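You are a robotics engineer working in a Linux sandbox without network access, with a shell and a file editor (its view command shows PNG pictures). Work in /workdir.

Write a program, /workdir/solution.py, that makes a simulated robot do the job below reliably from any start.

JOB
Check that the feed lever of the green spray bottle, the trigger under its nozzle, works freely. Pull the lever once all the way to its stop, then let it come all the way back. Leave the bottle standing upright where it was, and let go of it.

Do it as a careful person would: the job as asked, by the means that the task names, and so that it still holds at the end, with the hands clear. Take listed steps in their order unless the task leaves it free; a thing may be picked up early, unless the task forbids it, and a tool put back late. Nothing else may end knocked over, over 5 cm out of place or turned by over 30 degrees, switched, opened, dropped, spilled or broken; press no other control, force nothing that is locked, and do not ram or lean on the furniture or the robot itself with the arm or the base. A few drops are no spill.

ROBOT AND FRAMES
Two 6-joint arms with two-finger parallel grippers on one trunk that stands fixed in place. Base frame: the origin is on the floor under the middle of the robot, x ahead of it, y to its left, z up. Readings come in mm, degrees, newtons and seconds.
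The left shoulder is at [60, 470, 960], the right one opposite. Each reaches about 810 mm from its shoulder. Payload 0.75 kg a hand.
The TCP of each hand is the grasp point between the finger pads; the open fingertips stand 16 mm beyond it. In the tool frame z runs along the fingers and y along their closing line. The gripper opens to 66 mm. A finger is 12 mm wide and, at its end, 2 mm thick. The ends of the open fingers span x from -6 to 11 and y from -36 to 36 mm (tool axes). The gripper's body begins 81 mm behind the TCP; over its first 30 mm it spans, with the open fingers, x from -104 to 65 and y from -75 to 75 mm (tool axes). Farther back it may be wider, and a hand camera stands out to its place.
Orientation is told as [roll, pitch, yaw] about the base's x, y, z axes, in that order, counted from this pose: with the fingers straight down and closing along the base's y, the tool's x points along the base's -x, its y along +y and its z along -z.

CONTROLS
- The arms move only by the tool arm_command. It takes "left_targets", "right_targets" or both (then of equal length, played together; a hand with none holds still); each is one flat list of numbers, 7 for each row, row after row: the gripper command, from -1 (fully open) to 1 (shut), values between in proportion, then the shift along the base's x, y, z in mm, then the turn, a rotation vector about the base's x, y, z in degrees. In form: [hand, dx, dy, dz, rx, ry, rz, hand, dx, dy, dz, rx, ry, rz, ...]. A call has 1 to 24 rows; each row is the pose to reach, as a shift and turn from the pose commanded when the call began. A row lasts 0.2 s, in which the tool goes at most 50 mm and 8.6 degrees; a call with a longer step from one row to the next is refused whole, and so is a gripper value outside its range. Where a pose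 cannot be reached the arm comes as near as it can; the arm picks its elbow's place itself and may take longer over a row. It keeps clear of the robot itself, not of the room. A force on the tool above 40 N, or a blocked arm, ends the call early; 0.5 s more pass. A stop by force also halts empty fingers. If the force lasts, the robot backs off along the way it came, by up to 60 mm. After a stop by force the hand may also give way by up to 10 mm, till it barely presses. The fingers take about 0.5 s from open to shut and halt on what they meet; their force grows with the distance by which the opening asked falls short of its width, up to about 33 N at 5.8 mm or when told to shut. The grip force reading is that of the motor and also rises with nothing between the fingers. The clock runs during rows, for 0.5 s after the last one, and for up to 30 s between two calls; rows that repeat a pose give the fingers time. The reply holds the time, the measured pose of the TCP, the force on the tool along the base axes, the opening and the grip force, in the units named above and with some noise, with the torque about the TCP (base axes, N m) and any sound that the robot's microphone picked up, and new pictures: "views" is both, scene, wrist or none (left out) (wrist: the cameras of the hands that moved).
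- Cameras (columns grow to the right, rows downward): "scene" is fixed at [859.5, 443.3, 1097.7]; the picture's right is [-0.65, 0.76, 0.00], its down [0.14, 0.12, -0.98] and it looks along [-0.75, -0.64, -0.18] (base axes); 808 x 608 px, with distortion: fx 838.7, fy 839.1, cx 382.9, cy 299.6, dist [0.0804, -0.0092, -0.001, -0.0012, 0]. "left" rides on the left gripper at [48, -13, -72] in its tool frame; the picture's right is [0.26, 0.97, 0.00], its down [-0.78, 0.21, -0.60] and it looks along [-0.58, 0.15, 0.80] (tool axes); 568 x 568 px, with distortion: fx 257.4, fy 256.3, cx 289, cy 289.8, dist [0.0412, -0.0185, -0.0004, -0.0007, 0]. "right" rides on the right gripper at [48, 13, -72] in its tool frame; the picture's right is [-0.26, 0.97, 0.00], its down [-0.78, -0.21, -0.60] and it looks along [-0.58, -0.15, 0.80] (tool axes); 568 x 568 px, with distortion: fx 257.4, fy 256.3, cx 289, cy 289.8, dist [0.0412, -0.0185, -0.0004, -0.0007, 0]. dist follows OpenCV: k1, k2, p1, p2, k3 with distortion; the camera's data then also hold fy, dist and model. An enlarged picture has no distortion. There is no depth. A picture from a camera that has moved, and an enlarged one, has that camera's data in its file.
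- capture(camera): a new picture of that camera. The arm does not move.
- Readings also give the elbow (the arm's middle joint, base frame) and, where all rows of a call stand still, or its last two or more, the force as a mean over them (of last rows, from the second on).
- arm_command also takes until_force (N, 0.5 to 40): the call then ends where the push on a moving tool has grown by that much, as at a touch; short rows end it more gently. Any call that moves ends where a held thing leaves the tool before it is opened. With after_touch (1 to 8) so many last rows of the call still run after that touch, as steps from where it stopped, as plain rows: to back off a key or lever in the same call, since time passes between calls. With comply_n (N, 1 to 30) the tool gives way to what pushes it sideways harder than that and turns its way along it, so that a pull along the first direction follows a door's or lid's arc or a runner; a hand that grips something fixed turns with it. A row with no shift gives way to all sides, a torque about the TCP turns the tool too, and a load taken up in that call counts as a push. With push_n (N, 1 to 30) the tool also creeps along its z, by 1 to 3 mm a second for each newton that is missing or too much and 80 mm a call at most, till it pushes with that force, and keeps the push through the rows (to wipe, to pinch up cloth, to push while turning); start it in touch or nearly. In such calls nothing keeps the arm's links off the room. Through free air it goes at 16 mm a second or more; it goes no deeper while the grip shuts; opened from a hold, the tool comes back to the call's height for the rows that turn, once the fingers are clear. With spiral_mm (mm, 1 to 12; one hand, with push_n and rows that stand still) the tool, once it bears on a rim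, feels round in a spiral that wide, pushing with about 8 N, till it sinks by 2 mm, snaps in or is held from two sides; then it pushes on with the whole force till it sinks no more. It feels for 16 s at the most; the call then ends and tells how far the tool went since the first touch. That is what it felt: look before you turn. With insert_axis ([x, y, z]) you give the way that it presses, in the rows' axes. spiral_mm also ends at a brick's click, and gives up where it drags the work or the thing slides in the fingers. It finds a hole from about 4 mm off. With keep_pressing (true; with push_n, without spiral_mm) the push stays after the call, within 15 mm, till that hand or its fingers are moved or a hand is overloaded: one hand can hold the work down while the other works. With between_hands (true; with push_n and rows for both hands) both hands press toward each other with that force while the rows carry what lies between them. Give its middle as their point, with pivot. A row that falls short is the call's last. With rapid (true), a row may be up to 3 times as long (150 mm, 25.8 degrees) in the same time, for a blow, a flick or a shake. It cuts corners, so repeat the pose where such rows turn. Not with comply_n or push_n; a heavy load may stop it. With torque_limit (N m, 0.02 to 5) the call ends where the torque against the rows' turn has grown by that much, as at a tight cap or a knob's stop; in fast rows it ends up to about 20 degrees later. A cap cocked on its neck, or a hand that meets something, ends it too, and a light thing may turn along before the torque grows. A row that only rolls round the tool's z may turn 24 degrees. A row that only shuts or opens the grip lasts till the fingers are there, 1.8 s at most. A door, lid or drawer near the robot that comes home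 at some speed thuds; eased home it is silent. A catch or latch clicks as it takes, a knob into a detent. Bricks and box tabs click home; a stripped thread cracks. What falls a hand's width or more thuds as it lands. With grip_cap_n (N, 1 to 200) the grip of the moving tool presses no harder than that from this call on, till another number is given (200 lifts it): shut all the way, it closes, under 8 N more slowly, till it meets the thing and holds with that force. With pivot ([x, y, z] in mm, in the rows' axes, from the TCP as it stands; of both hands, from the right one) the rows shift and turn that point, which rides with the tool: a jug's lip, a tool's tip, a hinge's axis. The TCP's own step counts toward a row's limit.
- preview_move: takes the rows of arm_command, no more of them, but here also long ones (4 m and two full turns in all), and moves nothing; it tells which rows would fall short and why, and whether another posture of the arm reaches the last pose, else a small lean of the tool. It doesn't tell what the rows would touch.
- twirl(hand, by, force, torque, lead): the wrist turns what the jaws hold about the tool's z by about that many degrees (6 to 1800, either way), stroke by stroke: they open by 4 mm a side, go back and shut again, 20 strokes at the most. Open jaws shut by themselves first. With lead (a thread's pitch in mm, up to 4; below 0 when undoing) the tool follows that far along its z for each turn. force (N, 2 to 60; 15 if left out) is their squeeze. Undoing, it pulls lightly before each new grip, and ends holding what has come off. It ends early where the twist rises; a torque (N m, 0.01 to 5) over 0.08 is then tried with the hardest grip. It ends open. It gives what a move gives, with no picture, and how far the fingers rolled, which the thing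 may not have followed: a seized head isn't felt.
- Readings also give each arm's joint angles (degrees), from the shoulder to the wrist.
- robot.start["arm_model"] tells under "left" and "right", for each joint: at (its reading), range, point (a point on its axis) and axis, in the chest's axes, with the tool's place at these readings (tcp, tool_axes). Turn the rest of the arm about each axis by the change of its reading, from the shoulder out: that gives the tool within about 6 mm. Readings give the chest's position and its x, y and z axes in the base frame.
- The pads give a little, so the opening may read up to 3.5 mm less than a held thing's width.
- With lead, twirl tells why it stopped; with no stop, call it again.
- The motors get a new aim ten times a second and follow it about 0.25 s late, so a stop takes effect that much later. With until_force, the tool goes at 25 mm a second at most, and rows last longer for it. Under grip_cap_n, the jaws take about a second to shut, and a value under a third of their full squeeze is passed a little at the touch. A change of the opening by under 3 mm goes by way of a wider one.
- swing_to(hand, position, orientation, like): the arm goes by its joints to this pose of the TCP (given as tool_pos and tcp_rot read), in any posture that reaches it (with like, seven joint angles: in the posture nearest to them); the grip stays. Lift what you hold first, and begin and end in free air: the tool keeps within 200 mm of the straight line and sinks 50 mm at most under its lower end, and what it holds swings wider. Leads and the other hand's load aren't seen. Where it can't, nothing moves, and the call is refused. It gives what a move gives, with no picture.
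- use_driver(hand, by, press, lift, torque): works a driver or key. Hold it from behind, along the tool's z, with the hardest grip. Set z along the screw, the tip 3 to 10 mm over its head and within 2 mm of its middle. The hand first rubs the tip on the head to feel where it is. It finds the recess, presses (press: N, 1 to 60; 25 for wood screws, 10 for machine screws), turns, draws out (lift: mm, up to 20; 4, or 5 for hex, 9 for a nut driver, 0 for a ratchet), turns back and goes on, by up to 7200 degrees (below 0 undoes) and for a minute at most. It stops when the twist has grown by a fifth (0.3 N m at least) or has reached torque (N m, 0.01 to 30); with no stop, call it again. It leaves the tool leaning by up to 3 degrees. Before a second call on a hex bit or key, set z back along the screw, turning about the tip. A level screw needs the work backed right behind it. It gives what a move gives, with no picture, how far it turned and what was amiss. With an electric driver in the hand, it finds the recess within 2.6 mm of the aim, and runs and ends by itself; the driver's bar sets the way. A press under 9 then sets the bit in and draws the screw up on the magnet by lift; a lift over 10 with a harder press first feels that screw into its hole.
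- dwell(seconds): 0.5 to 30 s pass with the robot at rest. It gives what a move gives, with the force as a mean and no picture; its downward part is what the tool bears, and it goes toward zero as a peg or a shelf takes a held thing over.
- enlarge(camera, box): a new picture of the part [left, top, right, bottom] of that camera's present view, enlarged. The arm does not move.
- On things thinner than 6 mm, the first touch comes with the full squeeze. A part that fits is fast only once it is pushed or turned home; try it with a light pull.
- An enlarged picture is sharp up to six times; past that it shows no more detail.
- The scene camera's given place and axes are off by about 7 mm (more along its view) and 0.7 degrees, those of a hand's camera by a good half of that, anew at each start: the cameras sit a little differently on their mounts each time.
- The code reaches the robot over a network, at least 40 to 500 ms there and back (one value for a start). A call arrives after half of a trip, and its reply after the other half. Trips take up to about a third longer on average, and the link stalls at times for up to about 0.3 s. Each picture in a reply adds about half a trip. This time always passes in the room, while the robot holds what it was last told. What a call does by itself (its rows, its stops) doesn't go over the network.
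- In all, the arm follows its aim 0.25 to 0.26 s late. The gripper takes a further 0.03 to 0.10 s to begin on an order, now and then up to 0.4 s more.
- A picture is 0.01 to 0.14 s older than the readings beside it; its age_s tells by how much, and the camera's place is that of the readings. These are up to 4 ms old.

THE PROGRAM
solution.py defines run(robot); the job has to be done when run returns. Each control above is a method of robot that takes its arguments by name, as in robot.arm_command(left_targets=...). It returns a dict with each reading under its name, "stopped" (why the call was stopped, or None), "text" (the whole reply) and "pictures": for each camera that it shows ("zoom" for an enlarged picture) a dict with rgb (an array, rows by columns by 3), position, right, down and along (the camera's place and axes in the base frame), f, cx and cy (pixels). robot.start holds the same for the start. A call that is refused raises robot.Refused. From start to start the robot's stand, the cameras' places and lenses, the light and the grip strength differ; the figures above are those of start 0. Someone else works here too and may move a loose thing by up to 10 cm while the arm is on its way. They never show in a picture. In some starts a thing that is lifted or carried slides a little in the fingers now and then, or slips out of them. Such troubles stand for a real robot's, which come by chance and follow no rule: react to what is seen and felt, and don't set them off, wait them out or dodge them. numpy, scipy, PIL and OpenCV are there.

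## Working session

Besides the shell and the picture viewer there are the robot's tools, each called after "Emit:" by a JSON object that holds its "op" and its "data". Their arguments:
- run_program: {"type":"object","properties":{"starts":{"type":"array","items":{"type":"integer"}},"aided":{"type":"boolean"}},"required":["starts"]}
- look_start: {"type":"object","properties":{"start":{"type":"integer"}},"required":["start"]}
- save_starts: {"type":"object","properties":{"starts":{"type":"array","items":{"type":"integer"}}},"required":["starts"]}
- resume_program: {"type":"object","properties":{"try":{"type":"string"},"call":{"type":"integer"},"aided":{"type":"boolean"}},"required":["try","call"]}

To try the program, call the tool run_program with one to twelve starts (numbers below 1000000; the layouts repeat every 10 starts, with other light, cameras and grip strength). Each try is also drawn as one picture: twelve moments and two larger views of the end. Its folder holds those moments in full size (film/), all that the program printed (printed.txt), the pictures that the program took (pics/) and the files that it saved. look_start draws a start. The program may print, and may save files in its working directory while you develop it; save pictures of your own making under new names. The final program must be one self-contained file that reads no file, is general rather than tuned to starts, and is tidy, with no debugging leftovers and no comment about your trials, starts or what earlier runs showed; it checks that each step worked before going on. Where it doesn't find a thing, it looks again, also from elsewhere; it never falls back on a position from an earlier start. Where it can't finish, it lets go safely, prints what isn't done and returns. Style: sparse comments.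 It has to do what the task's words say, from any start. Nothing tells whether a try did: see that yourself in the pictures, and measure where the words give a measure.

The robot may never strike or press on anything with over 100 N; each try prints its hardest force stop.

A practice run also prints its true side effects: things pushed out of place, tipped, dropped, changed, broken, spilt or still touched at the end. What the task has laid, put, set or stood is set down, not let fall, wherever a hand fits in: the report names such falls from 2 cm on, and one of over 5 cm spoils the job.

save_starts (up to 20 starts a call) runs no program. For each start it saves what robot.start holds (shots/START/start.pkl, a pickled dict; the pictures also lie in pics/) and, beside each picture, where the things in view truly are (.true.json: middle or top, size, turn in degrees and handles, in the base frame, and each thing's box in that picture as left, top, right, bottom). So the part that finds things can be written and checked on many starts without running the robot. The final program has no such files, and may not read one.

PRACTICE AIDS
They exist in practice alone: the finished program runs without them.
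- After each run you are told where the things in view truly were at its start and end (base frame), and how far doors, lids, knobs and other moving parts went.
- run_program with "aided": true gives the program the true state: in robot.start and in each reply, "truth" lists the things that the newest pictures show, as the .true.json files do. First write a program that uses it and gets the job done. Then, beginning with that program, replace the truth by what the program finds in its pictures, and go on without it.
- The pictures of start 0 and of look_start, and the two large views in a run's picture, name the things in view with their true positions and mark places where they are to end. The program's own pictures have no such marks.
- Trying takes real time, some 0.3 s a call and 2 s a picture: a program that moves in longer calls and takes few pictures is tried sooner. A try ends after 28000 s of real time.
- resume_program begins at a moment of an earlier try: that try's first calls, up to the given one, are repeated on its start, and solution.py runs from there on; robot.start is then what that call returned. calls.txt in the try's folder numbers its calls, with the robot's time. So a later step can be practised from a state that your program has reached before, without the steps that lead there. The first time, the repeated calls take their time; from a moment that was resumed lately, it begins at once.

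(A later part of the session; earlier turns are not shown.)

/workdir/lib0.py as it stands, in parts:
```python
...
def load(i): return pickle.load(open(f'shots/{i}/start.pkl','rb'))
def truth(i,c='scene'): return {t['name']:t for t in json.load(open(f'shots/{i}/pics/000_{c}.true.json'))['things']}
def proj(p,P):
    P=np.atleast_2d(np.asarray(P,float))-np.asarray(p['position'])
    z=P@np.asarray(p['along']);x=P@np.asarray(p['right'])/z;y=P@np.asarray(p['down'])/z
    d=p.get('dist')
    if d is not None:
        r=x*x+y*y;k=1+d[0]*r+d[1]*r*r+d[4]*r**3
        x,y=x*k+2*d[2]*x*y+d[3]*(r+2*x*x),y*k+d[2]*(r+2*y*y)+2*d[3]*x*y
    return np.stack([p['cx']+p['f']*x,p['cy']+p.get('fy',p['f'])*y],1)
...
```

View /workdir/runs/002_start0/film.png

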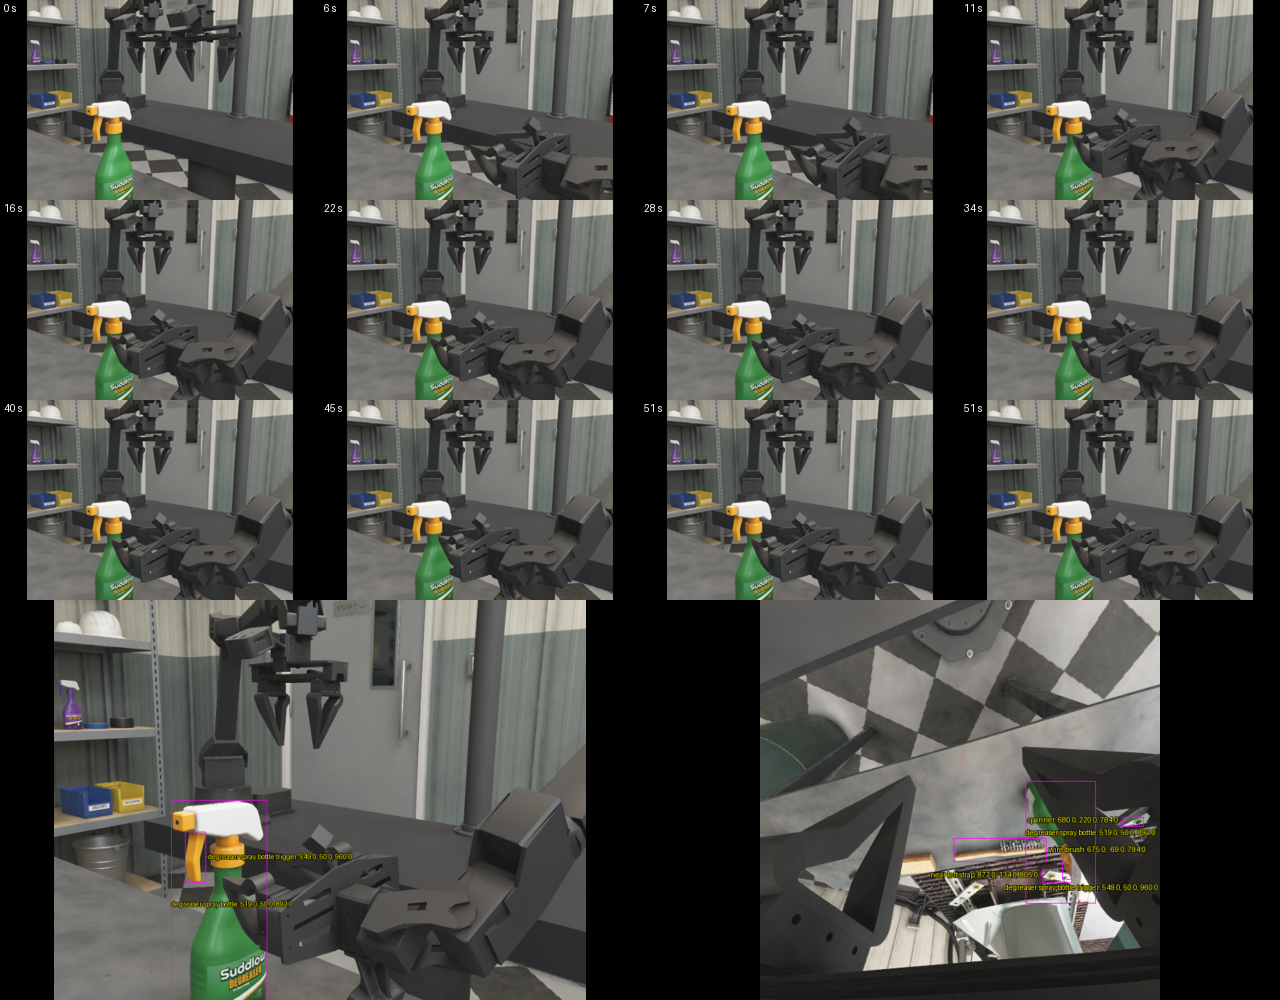

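```bash
cd /workdir; python3 -c "
import cv2,numpy as np
d='runs/002_start0/pics/'
f=['002_left','005_left','008_left','011_left','012_zoom','055_left']
ims=[cv2.imread(d+x+'.png') for x in f];print([i.shape for i in ims])
ims=[cv2.resize(i,(568,568)) for i in ims]
cv2.imwrite('pics/m0.png',np.vstack([np.hstack(ims[:3]),np.hstack(ims[3:])]))
"; cat runs/002_start0/pics/01[12]*.json; head -20 runs/002_start0/calls.txt | cut -c1-200
```

```text
[(568, 568, 3), (568, 568, 3), (568, 568, 3), (568, 568, 3), (568, 568, 3), (568, 568, 3)]
{"position": [531.3, 184.0, 998.6], "right": [-0.9635, -0.0166, 0.2674], "down": [-0.2211, 0.6127, -0.7587], "along": [-0.1512, -0.7902, -0.594], "f": 257.4, "cx": 289.0, "cy": 289.8, "fy": 256.3, "dist": [0.0412, -0.0185, -0.0004, -0.0007, 0], "model": "radial", "age_s": 0.033}{"position": [531.3, 183.9, 998.6], "right": [-0.9635, -0.0167, 0.2672], "down": [-0.221, 0.6126, -0.7588], "along": [-0.151, -0.7902, -0.594], "f": 518.5, "cx": 293.4, "cy": 338.5, "age_s": 0.042}1 4.3 s arm_command
2 4.5 s capture
3 6.3 s arm_command
4 6.5 s capture
5 6.9 s capture
6 8.4 s arm_command
7 8.7 s capture
8 9.1 s enlarge
9 10.2 s arm_command
10 10.5 s capture
11 10.9 s enlarge
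12 11.3 s capture
13 12.4 s arm_command
14 13.4 s arm_command
15 14.3 s arm_command
16 15.3 s arm_command
17 16.3 s arm_command
18 17.3 s arm_command
19 18.2 s arm_command
20 19.2 s arm_command
```

View /workdir/pics/m0.png

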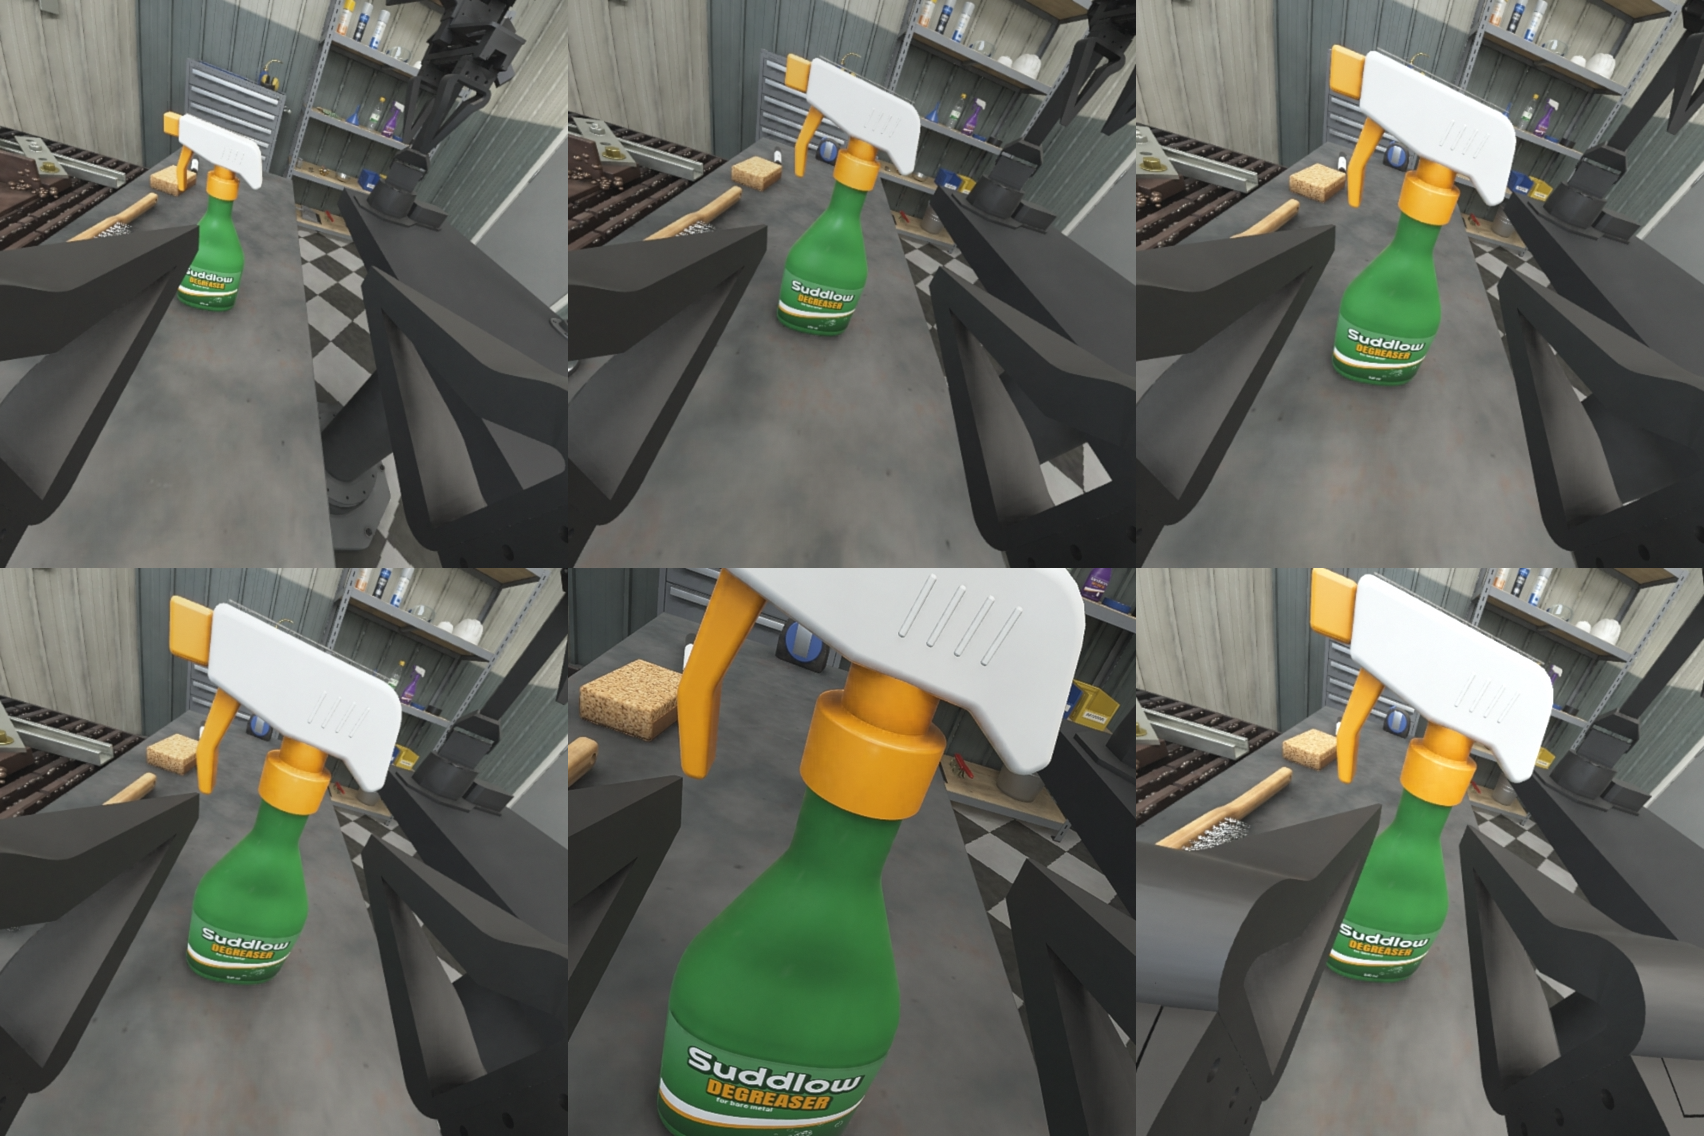

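```bash
cd /workdir; python3 -c "
import cv2,numpy as np
d='runs/002_start0/pics/'
f=['011_left','052_left','055_left','057_left']
ims=[]
for x in f:
    im=cv2.imread(d+x+'.png')[200:568]
    im=(255*np.clip(im/170.,0,1)**.7).astype(np.uint8)
    im=cv2.resize(im,None,fx=1.7,fy=1.7,interpolation=cv2.INTER_CUBIC)
    ims.append(im)
cv2.imwrite('pics/m0.png',np.vstack([np.hstack(ims[:2]),np.hstack(ims[2:])]))
"
```

```text
(no output)
```

View /workdir/pics/m0.png

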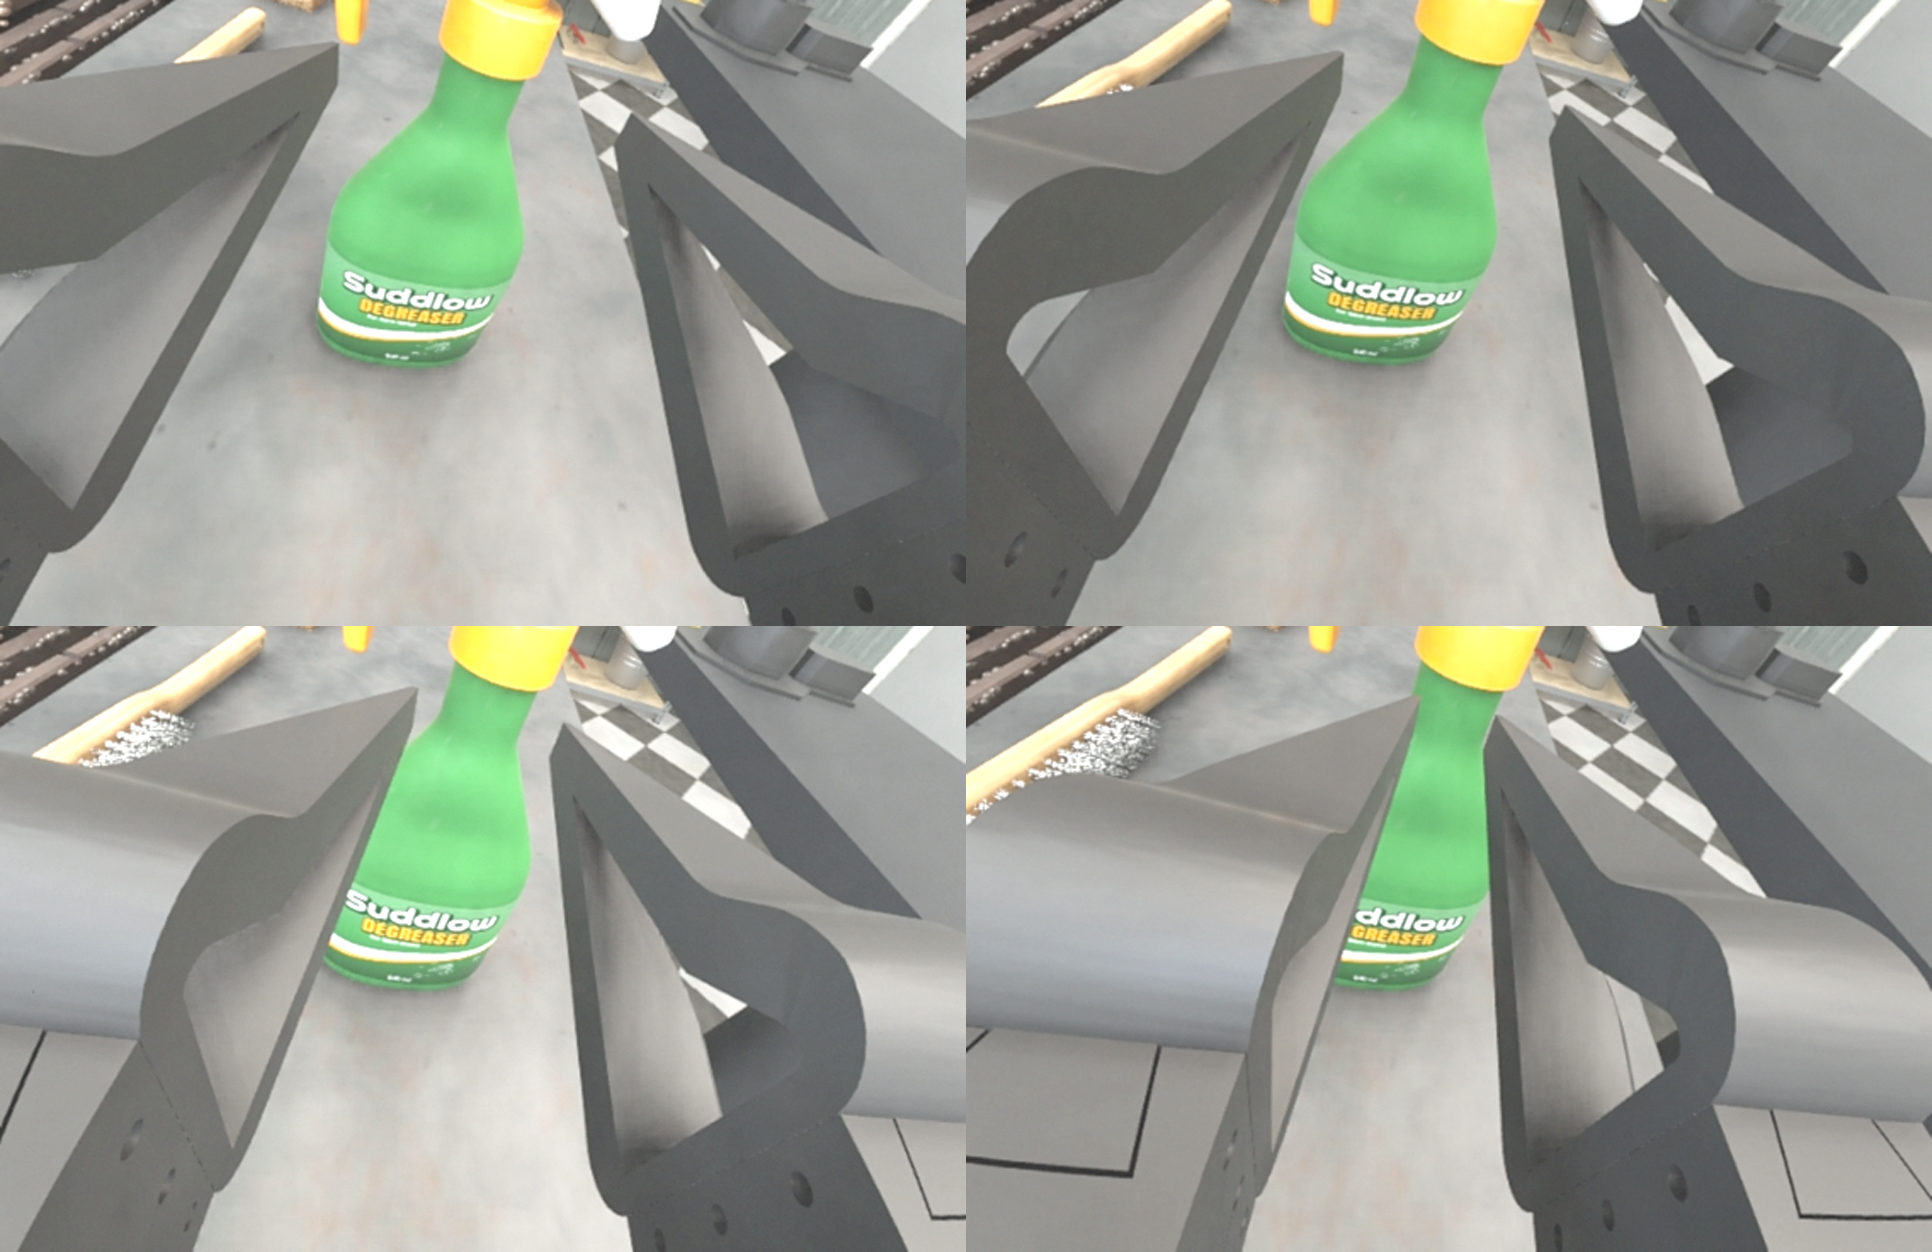

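```bash
cd /workdir; cat > tri.py <<'E'
from lib0 import *
np.set_printoptions(precision=2,suppress=True,linewidth=150)
s=load(0);p=s['pictures']['left']
Rt=Rot.from_euler('xyz',s['left_tcp_rot'],degrees=True).as_matrix()@np.diag([-1.,1,-1])
cam=dict(p);cam['position']=Rt.T@(p['position']-s['left_tool_pos'])
for k in('right','down','along'):cam[k]=Rt.T@p[k]
print({k:cam[k] for k in('position','right','down','along')})
obs={66:dict(Lu=(338,43),Ll=(337,86),Ru=(630,113),Rl=(615,147),La=(300,112),Ra=(650,184),Lh=(73,508),Rh=(735,558),Lk=(110,157),Rk=(827,280)),
49.8:dict(Lu=(1341,51),Ll=(1341,93),Ru=(1563,105),Rl=(1550,141),La=(1311,121),Ra=(1579,177),Lh=(1118,514),Rh=(1648,551),Lk=(1172,174),Rk=(1730,271)),
33:dict(Lu=(416,687),Ru=(563,723),Rl=(550,760),Ra=(574,796),Lh=(236,1147),Rh=(622,1171),Lk=(300,815),Rk=(705,884)),
17.2:dict(Lu=(1418,696),Ru=(1498,715),Rl=(1485,750),Rk=(1615,880),Lk=(1340,832))}
names='ulahk'
def f(x):
    c=dict(cam);c['position']=cam['position']+[0,x[0],0]
    r=Rot.from_rotvec(x[1:4],degrees=True).as_matrix()
    for k in('right','down','along'):c[k]=r@cam[k]
    res=[]
    for g,o in obs.items():
        for n,(u,v) in o.items():
            P=x[4:].reshape(-1,3)[names.index(n[1])].copy();P[1]=(P[1]+g/2)*(-1 if n[0]=='L' else 1)
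            res+=list(proj(c,P)[0]-[((u%966)+.5)/1.7-.5,((v%626)+.5)/1.7-.5+200])
    return np.r_[res,x[1:4]*1]
r=least_squares(f,np.r_[0,0,0,0,np.tile([0,0,0.],5)],loss='soft_l1')
print(r.x[:4],'\n',r.x[4:].reshape(-1,3),r.fun)
E
python3 tri.py
```

```text
{'position': array([ 49.18, -12.56, -72.07]), 'right': array([0.25, 0.97, 0.  ]), 'down': array([-0.78,  0.2 , -0.6 ]), 'along': array([-0.58,  0.15,  0.8 ])}
[ 0.72 -0.26 -0.    0.08] 
 [[  5.24   0.63  16.48]
 [ -2.48  -0.56  12.23]
 [  0.45   1.56  -4.12]
 [-19.37   7.11 -56.48]
 [ 15.06   7.05 -37.93]] [-0.33  0.12 -0.57 -0.24 -0.01 -0.76  0.39 -0.09 -0.62 -0.07 -0.08  0.31 -0.22  0.14  0.34 -1.98  2.67 -0.07 -0.26  3.17  0.85  0.87 -0.3   0.63
  0.5  -0.4  -0.19 -0.65  0.25  0.3  -0.02 -0.06  1.15  0.51 -0.43 -0.1   0.43 -0.51  2.67  2.16 -0.25  0.44  0.46 -0.33 -0.13 -0.87 -0.14 -0.71
 -0.54 -0.33  0.25  0.91 -2.41 -0.11  0.5   2.97 -0.43  0.1  -0.58 -0.1  -1.07  0.83 -2.6  -1.35  0.06 -1.97 -0.26 -0.    0.08]
```

```bash
cd /workdir; cat > solution.py <<'E'
import numpy as np, pickle
from scipy.spatial.transform import Rotation as Rot
np.set_printoptions(precision=1,suppress=True,linewidth=170)
R0=np.diag([-1.,1,-1])
LOG=[]
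def pose(r,h):
    return np.array(r[h+'_tool_pos']),Rot.from_euler('xyz',r[h+'_tcp_rot'],degrees=True).as_matrix()@R0
def things(r):
    t=r['truth']
    return {t['name']:t for t in (t if isinstance(t,list) else t['things'])}
def run(robot):
    st=robot.start
    h,sg=('left',1) if int(st['left_tool_pos'][2]*10)%2 else ('right',-1)
    tr=things(st)['degreaser spray bottle trigger']
    S=dict(pv=np.array(tr['pivot']),ax=np.array(tr['axis']))
    cmd=list(pose(st,h));last=[st]
    def move(P,R,g=-1,step=30,views='none'):
        d=P-cmd[0];rv=Rot.from_matrix(R@cmd[1].T).as_rotvec(degrees=True)
        n=int(max(1,np.ceil(np.linalg.norm(d)/step),np.ceil(np.linalg.norm(rv)/7)))
        rows=[]
        for i in range(1,n+1): rows+=[g,*(d*i/n),*(rv*i/n)]
        rows+=rows[-7:]
        r=robot.arm_command(**{h+'_targets':[float(v) for v in rows]},views=views)
        cmd[0],cmd[1]=P.copy(),R;last[0]=r
        return r
    def snap(tag,cam=None):
        r=robot.capture(camera=cam or h);LOG.append((tag,h,last[0],r))
        t=things(r).get('degreaser spray bottle trigger')
        if t:
            if np.abs(S['pv']-t['pivot']).max()>1: print('MOVED at',tag,S['pv'],t['pivot'],t['axis'],last[0]['time_s'])
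            S['pv'],S['ax']=np.array(t['pivot']),np.array(t['axis'])
    def go(back,up=0,yaw=0,g=-1,dx=0):
        y=S['ax'];f=np.cross(y,[0,0,1.])
        z=Rot.from_euler('z',yaw*sg,degrees=True).apply(-sg*y);x=np.array([0,0,1.]);R=np.stack([x,np.cross(z,x),z],1)
        return move(S['pv']-(22-dx)*f+[0,0,-45+up]-back*z,R,g)
    b=things(st)['degreaser spray bottle']
    LOG.append(('start',h,st,st))
    p=st['pictures']['scene'];v=S['pv']+[-25,0,-40]-p['position']
    u=p['cx']+p['f']*(v@p['right'])/(v@p['along']);w=p['cy']+p['f']*(v@p['down'])/(v@p['along'])
    LOG.append(('zoom',h,st,robot.enlarge(camera='scene',box=[int(max(0,u-160)),int(w-120),int(min(807,u+160)),int(w+120)])))
    go(230,50,dx=-40);snap('a')
    go(150,0);snap('b')
    go(150,0,g=-.3);snap('b45')
    go(150,0,g=.3);snap('b25')
    go(90,0);snap('c')
    go(50,0);snap('d')
    go(120,0);go(120,0,40);snap('e')
    go(75,0,40);snap('f')
    go(150,0,0)
    snap('s','scene')
    print(h)
    pickle.dump(LOG,open('log.pkl','wb'))
E
```

```text
(no output)
```

Emit:
{"op": "run_program", "data": {"starts": [1,2,3,4,5,6,7,8,9,10,11,12], "aided": true}}

```text
start 1: the program ran to its end; ended at 18 s after 20 calls; force stops 0; side effects: none; picture: runs/003_start1/film.png
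truly, at the start (base frame, mm): degreaser spray bottle trigger middle [549.0, 0.0, 960.0], turned to -0.0 degrees (shut 0.0, open 20.0); degreaser spray bottle middle [518.0, 0.0, 892.0], turned 180.0 degrees; spanner middle [680.0, 170.0, 784.0], turned -84.0 degrees; wire brush middle [675.0, -119.0, 794.0], turned 83.0 degrees
truly, at the end (base frame, mm): degreaser spray bottle trigger middle [549.0, 0.0, 960.0], turned to -0.0 degrees (shut 0.0, open 20.0); degreaser spray bottle middle [518.0, 0.0, 892.0], turned 180.0 degrees; spanner middle [680.0, 170.0, 784.0], turned -84.0 degrees; wire brush middle [675.0, -119.0, 794.0], turned 83.0 degrees; near left strap middle [877.0, 84.0, 805.0], turned to 0.0 degrees (shut 0.0, open 50.0); steel test plate middle [450.0, 550.0, 783.0], turned -87.0 degrees
truly, parts that move: degreaser spray bottle trigger turns from 0 (shut) to 20 (open) degrees: -0 at the start, -0 to -0 on the way, -0 at the end; near left strap turns from 0 (shut) to 50 (open) degrees: 0 at the start, 0 to 0 on the way, 0 at the end
left

start 2: the program ran to its end; ended at 20 s after 20 calls; force stops 0; side effects: none; picture: runs/003_start2/film.png
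truly, at the start (base frame, mm): degreaser spray bottle trigger middle [599.0, 0.0, 960.0], turned to -0.0 degrees (shut 0.0, open 20.0); degreaser spray bottle middle [568.0, 0.0, 892.0], turned 180.0 degrees
truly, at the end (base frame, mm): degreaser spray bottle trigger middle [599.0, 0.0, 960.0], turned to -0.0 degrees (shut 0.0, open 20.0); degreaser spray bottle middle [568.0, 0.0, 892.0], turned 180.0 degrees; wire brush middle [725.0, -119.0, 794.0], turned 83.0 degrees; spanner middle [730.0, 170.0, 784.0], turned -84.0 degrees; near left strap middle [927.0, 84.0, 805.0], turned to 0.0 degrees (shut 0.0, open 50.0)
truly, parts that move: degreaser spray bottle trigger turns from 0 (shut) to 20 (open) degrees: -0 at the start, -0 to -0 on the way, -0 at the end; near left strap turns from 0 (shut) to 50 (open) degrees: 0 at the start, 0 to 0 on the way, 0 at the end
right

start 3: the program ran to its end; ended at 19 s after 20 calls; force stops 0; side effects: none; picture: runs/003_start3/film.png
truly, at the start (base frame, mm): degreaser spray bottle trigger middle [549.0, 50.0, 960.0], turned to -0.0 degrees (shut 0.0, open 20.0); degreaser spray bottle middle [518.0, 50.0, 892.0], turned -180.0 degrees; wire brush middle [675.0, -69.0, 794.0], turned 83.0 degrees; sanding block middle [670.0, -330.0, 795.0], turned -98.0 degrees
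truly, at the end (base frame, mm): degreaser spray bottle trigger middle [549.0, 50.0, 960.0], turned to -0.0 degrees (shut 0.0, open 20.0); degreaser spray bottle middle [518.0, 50.0, 892.0], turned -180.0 degrees; wire brush middle [675.0, -69.0, 794.0], turned 83.0 degrees; spanner middle [680.0, 220.0, 784.0], turned -84.0 degrees; near left strap middle [877.0, 134.0, 805.0], turned to 0.0 degrees (shut 0.0, open 50.0)
truly, parts that move: degreaser spray bottle trigger turns from 0 (shut) to 20 (open) degrees: -0 at the start, -0 to -0 on the way, -0 at the end; near right strap turns from 0 (shut) to 50 (open) degrees: -0 at the start, -0 to -0 on the way, -0 at the end; near left strap turns from 0 (shut) to 50 (open) degrees: 0 at the start, 0 to 0 on the way, 0 at the end
right

start 4: the program ran to its end; ended at 22 s after 20 calls; force stops 0; side effects: none; picture: runs/003_start4/film.png
truly, at the start (base frame, mm): degreaser spray bottle trigger middle [549.0, 0.0, 960.0], turned to -0.0 degrees (shut 0.0, open 20.0); degreaser spray bottle middle [518.0, 0.0, 892.0], turned 180.0 degrees
truly, at the end (base frame, mm): degreaser spray bottle trigger middle [549.0, 0.0, 960.0], turned to -0.0 degrees (shut 0.0, open 20.0); degreaser spray bottle middle [518.0, 0.0, 892.0], turned 180.0 degrees; wire brush middle [675.0, -119.0, 794.0], turned 83.0 degrees; sanding block middle [670.0, -380.0, 795.0], turned -98.0 degrees; spanner middle [680.0, 170.0, 784.0], turned -84.0 degrees; near right strap middle [887.0, -279.0, 805.0], turned to -0.0 degrees (shut 0.0, open 50.0); near right strap nut middle [906.0, -299.0, 812.0], turned -90.0 degrees; near left strap middle [877.0, 84.0, 805.0], turned to 0.0 degrees (shut 0.0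, open 50.0)
truly, parts that move: degreaser spray bottle trigger turns from 0 (shut) to 20 (open) degrees: -0 at the start, -0 to -0 on the way, -0 at the end; near right strap turns from 0 (shut) to 50 (open) degrees: -0 at the start, -0 to -0 on the way, -0 at the end; near left strap turns from 0 (shut) to 50 (open) degrees: 0 at the start, 0 to 0 on the way, 0 at the end
right

start 5: the program ran to its end; ended at 19 s after 20 calls; force stops 0; side effects: none; picture: runs/003_start5/film.png
truly, at the start (base frame, mm): degreaser spray bottle trigger middle [599.0, 0.0, 960.0], turned to -0.0 degrees (shut 0.0, open 20.0); degreaser spray bottle middle [568.0, 0.0, 892.0], turned 180.0 degrees
truly, at the end (base frame, mm): degreaser spray bottle trigger middle [599.0, 0.0, 960.0], turned to -0.0 degrees (shut 0.0, open 20.0); degreaser spray bottle middle [568.0, 0.0, 892.0], turned 180.0 degrees; wire brush middle [725.0, -119.0, 794.0], turned 83.0 degrees; near left strap middle [927.0, 84.0, 805.0], turned to 0.0 degrees (shut 0.0, open 50.0); near left strap nut middle [942.0, 107.0, 812.0], turned -90.0 degrees
truly, parts that move: degreaser spray bottle trigger turns from 0 (shut) to 20 (open) degrees: -0 at the start, -0 to -0 on the way, -0 at the end; near left strap turns from 0 (shut) to 50 (open) degrees: 0 at the start, 0 to 0 on the way, 0 at the end
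left

start 6: the program ran to its end; ended at 25 s after 20 calls; force stops 0; side effects: none; picture: runs/003_start6/film.png
truly, at the start (base frame, mm): degreaser spray bottle trigger middle [549.0, 50.0, 960.0], turned to -0.0 degrees (shut 0.0, open 20.0); degreaser spray bottle middle [519.0, 50.0, 892.0], turned 180.0 degrees; spanner middle [680.0, 220.0, 784.0], turned -84.0 degrees
truly, at the end (base frame, mm): degreaser spray bottle trigger middle [549.0, 50.0, 960.0], turned to -0.0 degrees (shut 0.0, open 20.0); degreaser spray bottle middle [519.0, 50.0, 892.0], turned 180.0 degrees; spanner middle [680.0, 220.0, 784.0], turned -84.0 degrees; wire brush middle [675.0, -69.0, 794.0], turned 83.0 degrees; near left strap middle [877.0, 134.0, 805.0], turned to 0.0 degrees (shut 0.0, open 50.0); near left strap nut middle [892.0, 157.0, 812.0], turned -90.0 degrees; steel test plate middle [450.0, 600.0, 783.0], turned -87.0 degrees
truly, parts that move: degreaser spray bottle trigger turns from 0 (shut) to 20 (open) degrees: -0 at the start, -0 to -0 on the way, -0 at the end; near left strap turns from 0 (shut) to 50 (open) degrees: 0 at the start, 0 to 0 on the way, 0 at the end
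left

start 7: the program ran to its end; ended at 18 s after 20 calls; force stops 0; side effects: none; picture: runs/003_start7/film.png
truly, at the start (base frame, mm): degreaser spray bottle trigger middle [549.0, 0.0, 960.0], turned to -0.0 degrees (shut 0.0, open 20.0); degreaser spray bottle middle [518.0, 0.0, 892.0], turned -180.0 degrees; wire brush middle [675.0, -119.0, 794.0], turned 83.0 degrees; spanner middle [680.0, 170.0, 784.0], turned -84.0 degrees
truly, at the end (base frame, mm): degreaser spray bottle trigger middle [549.0, 0.0, 960.0], turned to -0.0 degrees (shut 0.0, open 20.0); degreaser spray bottle middle [518.0, 0.0, 892.0], turned -180.0 degrees; wire brush middle [675.0, -119.0, 794.0], turned 83.0 degrees; spanner middle [680.0, 170.0, 784.0], turned -84.0 degrees; near left strap middle [877.0, 84.0, 805.0], turned to 0.0 degrees (shut 0.0, open 50.0)
truly, parts that move: degreaser spray bottle trigger turns from 0 (shut) to 20 (open) degrees: -0 at the start, -0 to -0 on the way, -0 at the end; near left strap turns from 0 (shut) to 50 (open) degrees: 0 at the start, 0 to 0 on the way, 0 at the end
right

start 8: the program ran to its end; ended at 22 s after 20 calls; force stops 0; side effects: none; picture: runs/003_start8/film.png
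truly, at the start (base frame, mm): degreaser spray bottle trigger middle [599.0, 0.0, 960.0], turned to -0.0 degrees (shut 0.0, open 20.0); degreaser spray bottle middle [568.0, 0.0, 892.0], turned -180.0 degrees
truly, at the end (base frame, mm): degreaser spray bottle trigger middle [599.0, 0.0, 960.0], turned to -0.0 degrees (shut 0.0, open 20.0); degreaser spray bottle middle [568.0, 0.0, 892.0], turned -180.0 degrees; wire brush middle [725.0, -119.0, 794.0], turned 83.0 degrees; spanner middle [730.0, 170.0, 784.0], turned -84.0 degrees; near left strap middle [927.0, 84.0, 805.0], turned to 0.0 degrees (shut 0.0, open 50.0)
truly, parts that move: degreaser spray bottle trigger turns from 0 (shut) to 20 (open) degrees: -0 at the start, -0 to -0 on the way, -0 at the end; near left strap turns from 0 (shut) to 50 (open) degrees: 0 at the start, 0 to 0 on the way, 0 at the end
right

start 9: the program ran to its end; ended at 19 s after 20 calls; force stops 0; side effects: none; picture: runs/003_start9/film.png
truly, at the start (base frame, mm): degreaser spray bottle trigger middle [549.0, 50.0, 960.0], turned to -0.0 degrees (shut 0.0, open 20.0); degreaser spray bottle middle [519.0, 50.0, 892.0], turned 180.0 degrees; wire brush middle [675.0, -69.0, 794.0], turned 83.0 degrees
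truly, at the end (base frame, mm): degreaser spray bottle trigger middle [549.0, 50.0, 960.0], turned to -0.0 degrees (shut 0.0, open 20.0); degreaser spray bottle middle [519.0, 50.0, 892.0], turned 180.0 degrees; spanner middle [680.0, 220.0, 784.0], turned -84.0 degrees; wire brush middle [675.0, -69.0, 794.0], turned 83.0 degrees; near left strap middle [877.0, 134.0, 805.0], turned to 0.0 degrees (shut 0.0, open 50.0)
truly, parts that move: degreaser spray bottle trigger turns from 0 (shut) to 20 (open) degrees: -0 at the start, -0 to -0 on the way, -0 at the end; near left strap turns from 0 (shut) to 50 (open) degrees: 0 at the start, 0 to 0 on the way, 0 at the end
left

start 10: the program ran to its end; ended at 19 s after 20 calls; force stops 0; side effects: none; picture: runs/003_start10/film.png
truly, at the start (base frame, mm): degreaser spray bottle trigger middle [549.0, 50.0, 960.0], turned to -0.0 degrees (shut 0.0, open 20.0); degreaser spray bottle middle [518.0, 50.0, 892.0], turned -180.0 degrees; spanner middle [680.0, 220.0, 784.0], turned -84.0 degrees; steel test plate middle [450.0, 600.0, 783.0], turned -87.0 degrees
truly, at the end (base frame, mm): degreaser spray bottle trigger middle [549.0, 50.0, 960.0], turned to -0.0 degrees (shut 0.0, open 20.0); degreaser spray bottle middle [518.0, 50.0, 892.0], turned -180.0 degrees; wire brush middle [675.0, -69.0, 794.0], turned 83.0 degrees; spanner middle [680.0, 220.0, 784.0], turned -84.0 degrees; steel test plate middle [450.0, 600.0, 783.0], turned -87.0 degrees; near left strap middle [877.0, 134.0, 805.0], turned to 0.0 degrees (shut 0.0, open 50.0)
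truly, parts that move: degreaser spray bottle trigger turns from 0 (shut) to 20 (open) degrees: -0 at the start, -0 to -0 on the way, -0 at the end; near left strap turns from 0 (shut) to 50 (open) degrees: 0 at the start, 0 to 0 on the way, 0 at the end
right

start 11: the program ran to its end; ended at 22 s after 20 calls; force stops 0; side effects: none; picture: runs/003_start11/film.png
truly, at the start (base frame, mm): degreaser spray bottle trigger middle [549.0, 0.0, 960.0], turned to -0.0 degrees (shut 0.0, open 20.0); degreaser spray bottle middle [518.0, 0.0, 892.0], turned 180.0 degrees; spanner middle [680.0, 170.0, 784.0], turned -84.0 degrees; steel test plate middle [450.0, 550.0, 783.0], turned -87.0 degrees
truly, at the end (base frame, mm): degreaser spray bottle trigger middle [549.0, 0.0, 960.0], turned to -0.0 degrees (shut 0.0, open 20.0); degreaser spray bottle middle [518.0, 0.0, 892.0], turned 180.0 degrees; wire brush middle [675.0, -119.0, 794.0], turned 83.0 degrees; spanner middle [680.0, 170.0, 784.0], turned -84.0 degrees; steel test plate middle [450.0, 550.0, 783.0], turned -87.0 degrees; near left strap middle [877.0, 84.0, 805.0], turned to 0.0 degrees (shut 0.0, open 50.0)
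truly, parts that move: degreaser spray bottle trigger turns from 0 (shut) to 20 (open) degrees: -0 at the start, -0 to -0 on the way, -0 at the end; near right strap turns from 0 (shut) to 50 (open) degrees: -0 at the start, -0 to -0 on the way, -0 at the end; near left strap turns from 0 (shut) to 50 (open) degrees: 0 at the start, 0 to 0 on the way, 0 at the end
right

start 12: the program ran to its end; ended at 25 s after 20 calls; force stops 0; side effects: none; picture: runs/003_start12/film.png
truly, at the start (base frame, mm): degreaser spray bottle trigger middle [599.0, 0.0, 960.0], turned to -0.0 degrees (shut 0.0, open 20.0); degreaser spray bottle middle [568.0, 0.0, 892.0], turned 180.0 degrees
truly, at the end (base frame, mm): degreaser spray bottle trigger middle [599.0, 0.0, 960.0], turned to -0.0 degrees (shut 0.0, open 20.0); degreaser spray bottle middle [568.0, 0.0, 892.0], turned 180.0 degrees; wire brush middle [725.0, -119.0, 794.0], turned 83.0 degrees; near left strap middle [927.0, 84.0, 805.0], turned to 0.0 degrees (shut 0.0, open 50.0); near left strap nut middle [942.0, 107.0, 812.0], turned -90.0 degrees
truly, parts that move: degreaser spray bottle trigger turns from 0 (shut) to 20 (open) degrees: -0 at the start, -0 to -0 on the way, -0 at the end; near left strap turns from 0 (shut) to 50 (open) degrees: 0 at the start, 0 to 0 on the way, 0 at the end
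left
```

```bash
cd /workdir; cat >> lib0.py <<'E'
def logs(run,i): return {t:(h,st,r) for t,h,st,r in pickle.load(open(f'runs/{run}_start{i}/log.pkl','rb'))}
def grid(ims,n,name='pics/m0.png',size=None):
    ims=[cv2.resize(i,size,interpolation=cv2.INTER_AREA) if size else i for i in ims]
    while len(ims)%n: ims.append(ims[0]*0)
    cv2.imwrite(name,np.vstack([np.hstack(ims[j:j+n]) for j in range(0,len(ims),n)])[:,:,::-1])
E
python3 -c "
from lib0 import *
ims=[]
for i in range(1,13):
    L=logs('003',i);h,st,r=L['d']
    p=r['pictures'][h];ims.append(p['rgb'])
    Rt=Rot.from_euler('xyz',st[h+'_tcp_rot'],degrees=True).as_matrix()@np.diag([-1.,1,-1])
    print(i,h,(Rt.T@(p['position']-st[h+'_tool_pos'])).round(1),(Rt.T@p['along']).round(3),(Rt.T@p['right']).round(3),p['f'],p['fy'],p['cx'],p['cy'],p['dist'],p['rgb'].shape)
grid(ims,4,size=(470,470))
"
```

```text
1 left [ 48.2 -12.6 -71.6] [-0.575  0.153  0.804] [ 0.257  0.966 -0.001] 257.4 256.3 289.0 289.8 [ 0.0412 -0.0185 -0.0004 -0.0007  0.    ] (568, 568, 3)
2 right [ 48.3  13.  -73.5] [-0.576 -0.152  0.803] [-0.256  0.967 -0.   ] 257.4 256.3 289.0 289.8 [ 0.0412 -0.0185 -0.0004 -0.0007  0.    ] (568, 568, 3)
3 right [ 48.5  11.8 -72.1] [-0.578 -0.153  0.802] [-0.257  0.967 -0.   ] 257.4 256.3 289.0 289.8 [ 0.0412 -0.0185 -0.0004 -0.0007  0.    ] (568, 568, 3)
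4 right [ 48.   12.  -72.6] [-0.576 -0.152  0.803] [-0.257  0.966 -0.002] 257.4 256.3 289.0 289.8 [ 0.0412 -0.0185 -0.0004 -0.0007  0.    ] (568, 568, 3)
5 left [ 48.1 -12.7 -72.9] [-0.576  0.155  0.803] [ 0.258  0.966 -0.002] 257.4 256.3 289.0 289.8 [ 0.0412 -0.0185 -0.0004 -0.0007  0.    ] (568, 568, 3)
6 left [ 48.2 -13.2 -71.6] [-0.577  0.152  0.803] [0.256 0.967 0.001] 257.4 256.3 289.0 289.8 [ 0.0412 -0.0185 -0.0004 -0.0007  0.    ] (568, 568, 3)
7 right [ 48.3  12.5 -71.5] [-0.576 -0.152  0.803] [-0.256  0.967 -0.   ] 257.4 256.3 289.0 289.8 [ 0.0412 -0.0185 -0.0004 -0.0007  0.    ] (568, 568, 3)
8 right [ 48.2  11.5 -72.3] [-0.576 -0.153  0.803] [-0.256  0.967 -0.   ] 257.4 256.3 289.0 289.8 [ 0.0412 -0.0185 -0.0004 -0.0007  0.    ] (568, 568, 3)
9 left [ 48.2 -12.4 -71.4] [-0.577  0.152  0.802] [0.256 0.967 0.001] 257.4 256.3 289.0 289.8 [ 0.0412 -0.0185 -0.0004 -0.0007  0.    ] (568, 568, 3)
10 right [ 48.2  12.5 -73.3] [-0.577 -0.153  0.803] [-0.254  0.967  0.001] 257.4 256.3 289.0 289.8 [ 0.0412 -0.0185 -0.0004 -0.0007  0.    ] (568, 568, 3)
11 right [ 48.6  13.4 -72.4] [-0.576 -0.154  0.803] [-0.258  0.966  0.   ] 257.4 256.3 289.0 289.8 [ 0.0412 -0.0185 -0.0004 -0.0007  0.    ] (568, 568, 3)
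12 left [ 48.2 -12.  -72.7] [-0.576  0.154  0.803] [0.258 0.966 0.   ] 257.4 256.3 289.0 289.8 [ 0.0412 -0.0185 -0.0004 -0.0007  0.    ] (568, 568, 3)
```

View /workdir/pics/m0.png

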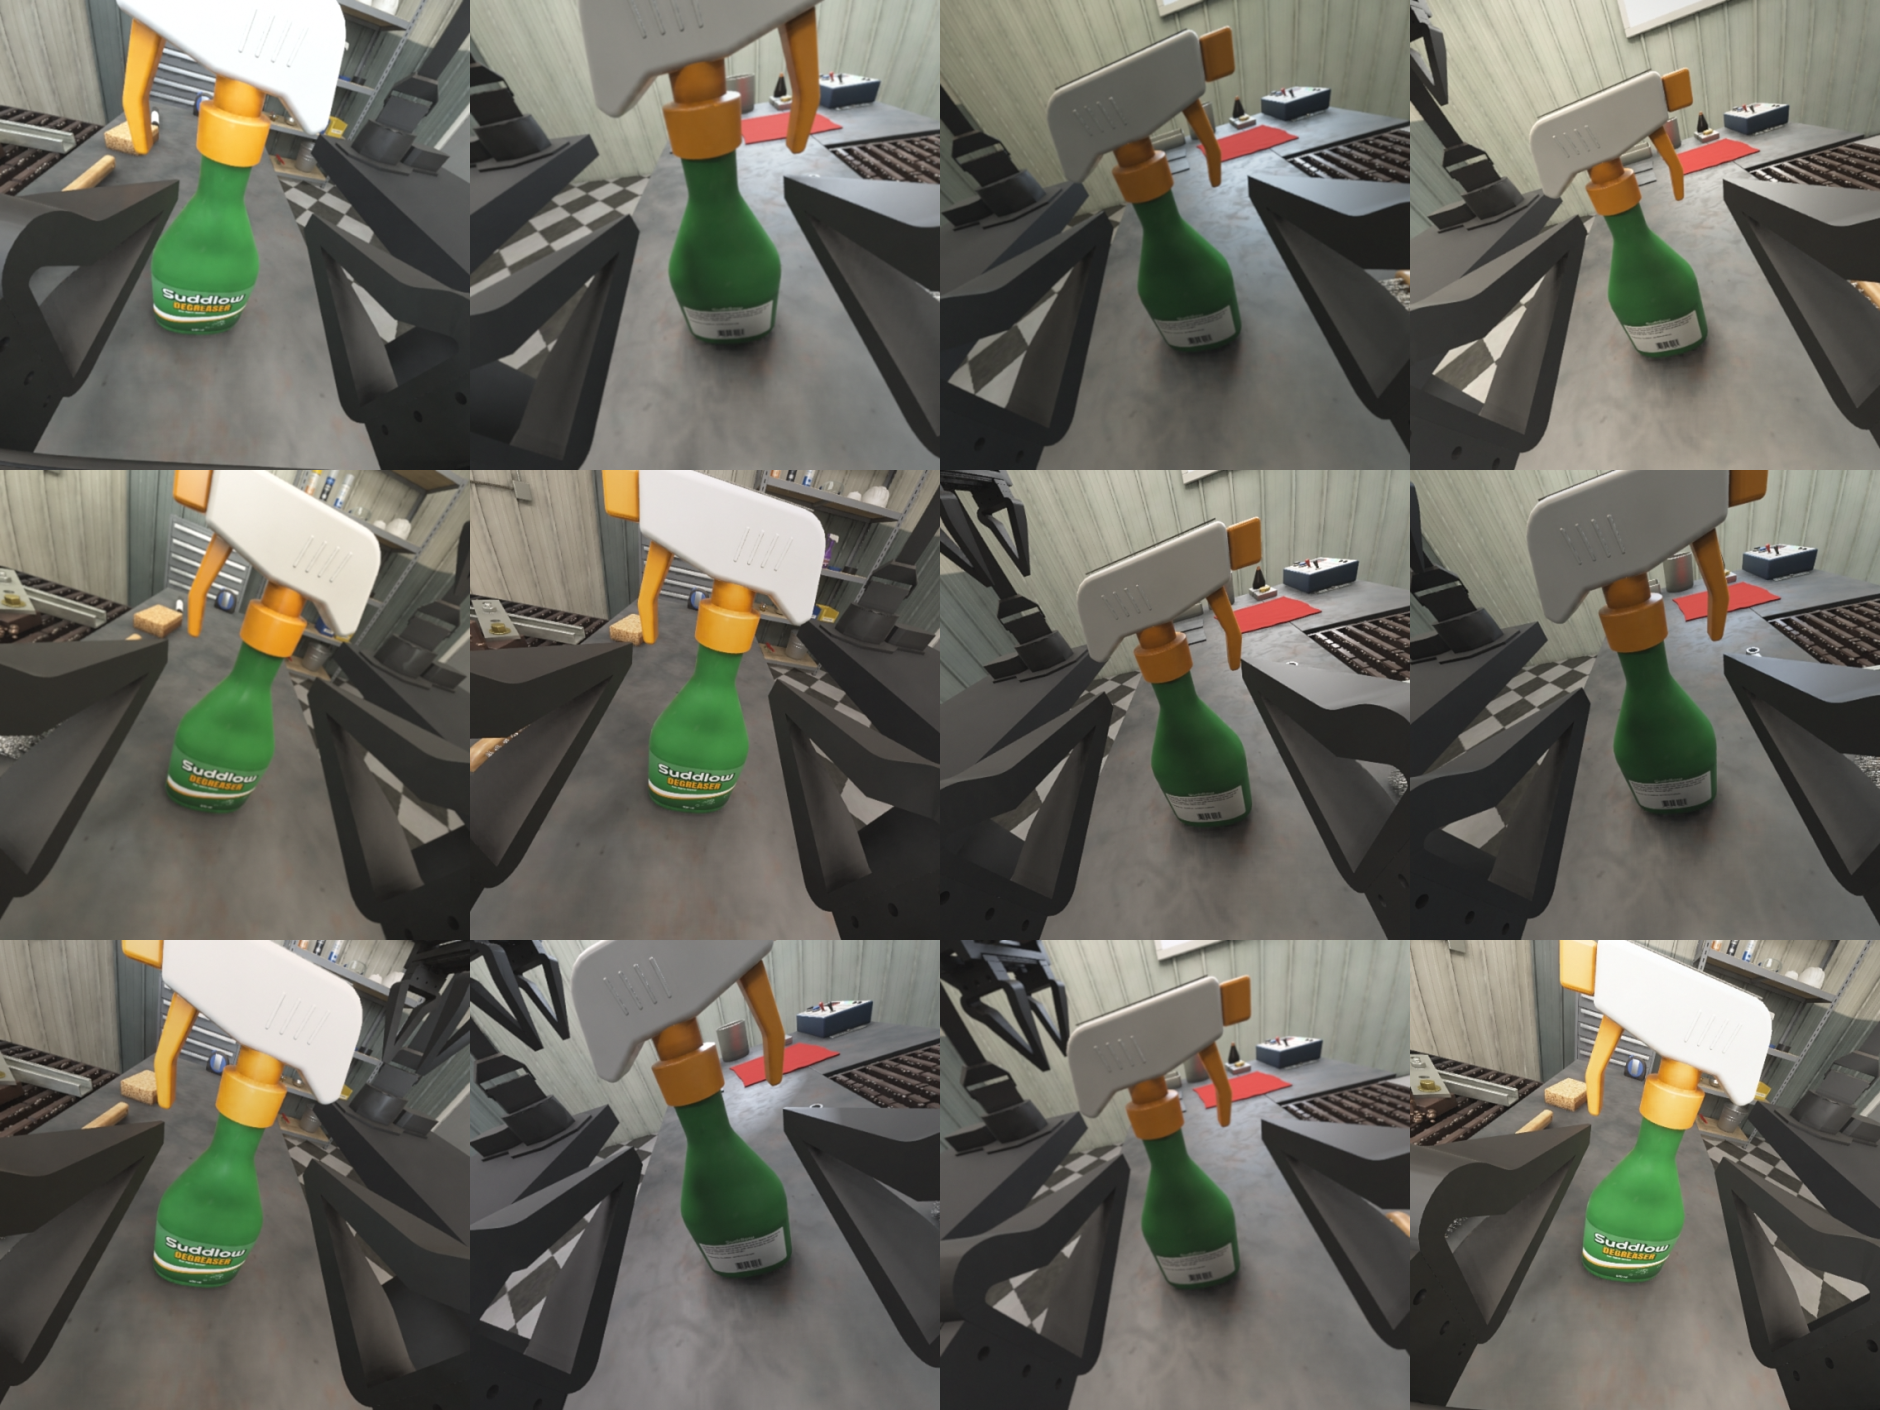

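```bash
cd /workdir; python3 -c "
from lib0 import *
ims=[]
for i,front,zoom in [(12,0,0),(11,0,0),(16,1,0),(3,1,0)]:
    s=load(i);t=truth(i);p=s['pictures']['scene']
    pv=np.array(t['degreaser spray bottle trigger']['pivot'])
    S=4
    xs=np.arange(-60,60,1/S);zs=np.arange(240,-20,-1/S)
    X,Z=np.meshgrid(xs,zs)
    P=np.stack([X*(1-front)+pv[0]-36,front*X+pv[1],Z+780],-1).reshape(-1,3)
    uv=proj(p,P).reshape(X.shape+(2,)).astype(np.float32)
    im=cv2.remap(p['rgb'][:,:,::-1].copy(),uv[...,0],uv[...,1],cv2.INTER_CUBIC)
    for k in range(0,260,10):
        cv2.line(im,(k*S,0),(k*S,im.shape[0]),(255,0,0),1);cv2.line(im,(0,k*S),(im.shape[1],k*S),(255,0,0),1)
        cv2.putText(im,str(k-60),(k*S,12),0,.4,(0,0,255),1);cv2.putText(im,str(240-k),(0,k*S+12),0,.4,(0,0,255),1)
    ims.append(im)
cv2.imwrite('pics/m0.png',np.hstack(ims))
grid([logs('003',i)['zoom'][2]['pictures']['zoom']['rgb'] for i in (3,7,10,6,11,12)],3,'pics/m1.png',(640,480))
"
```

```text
(no output)
```

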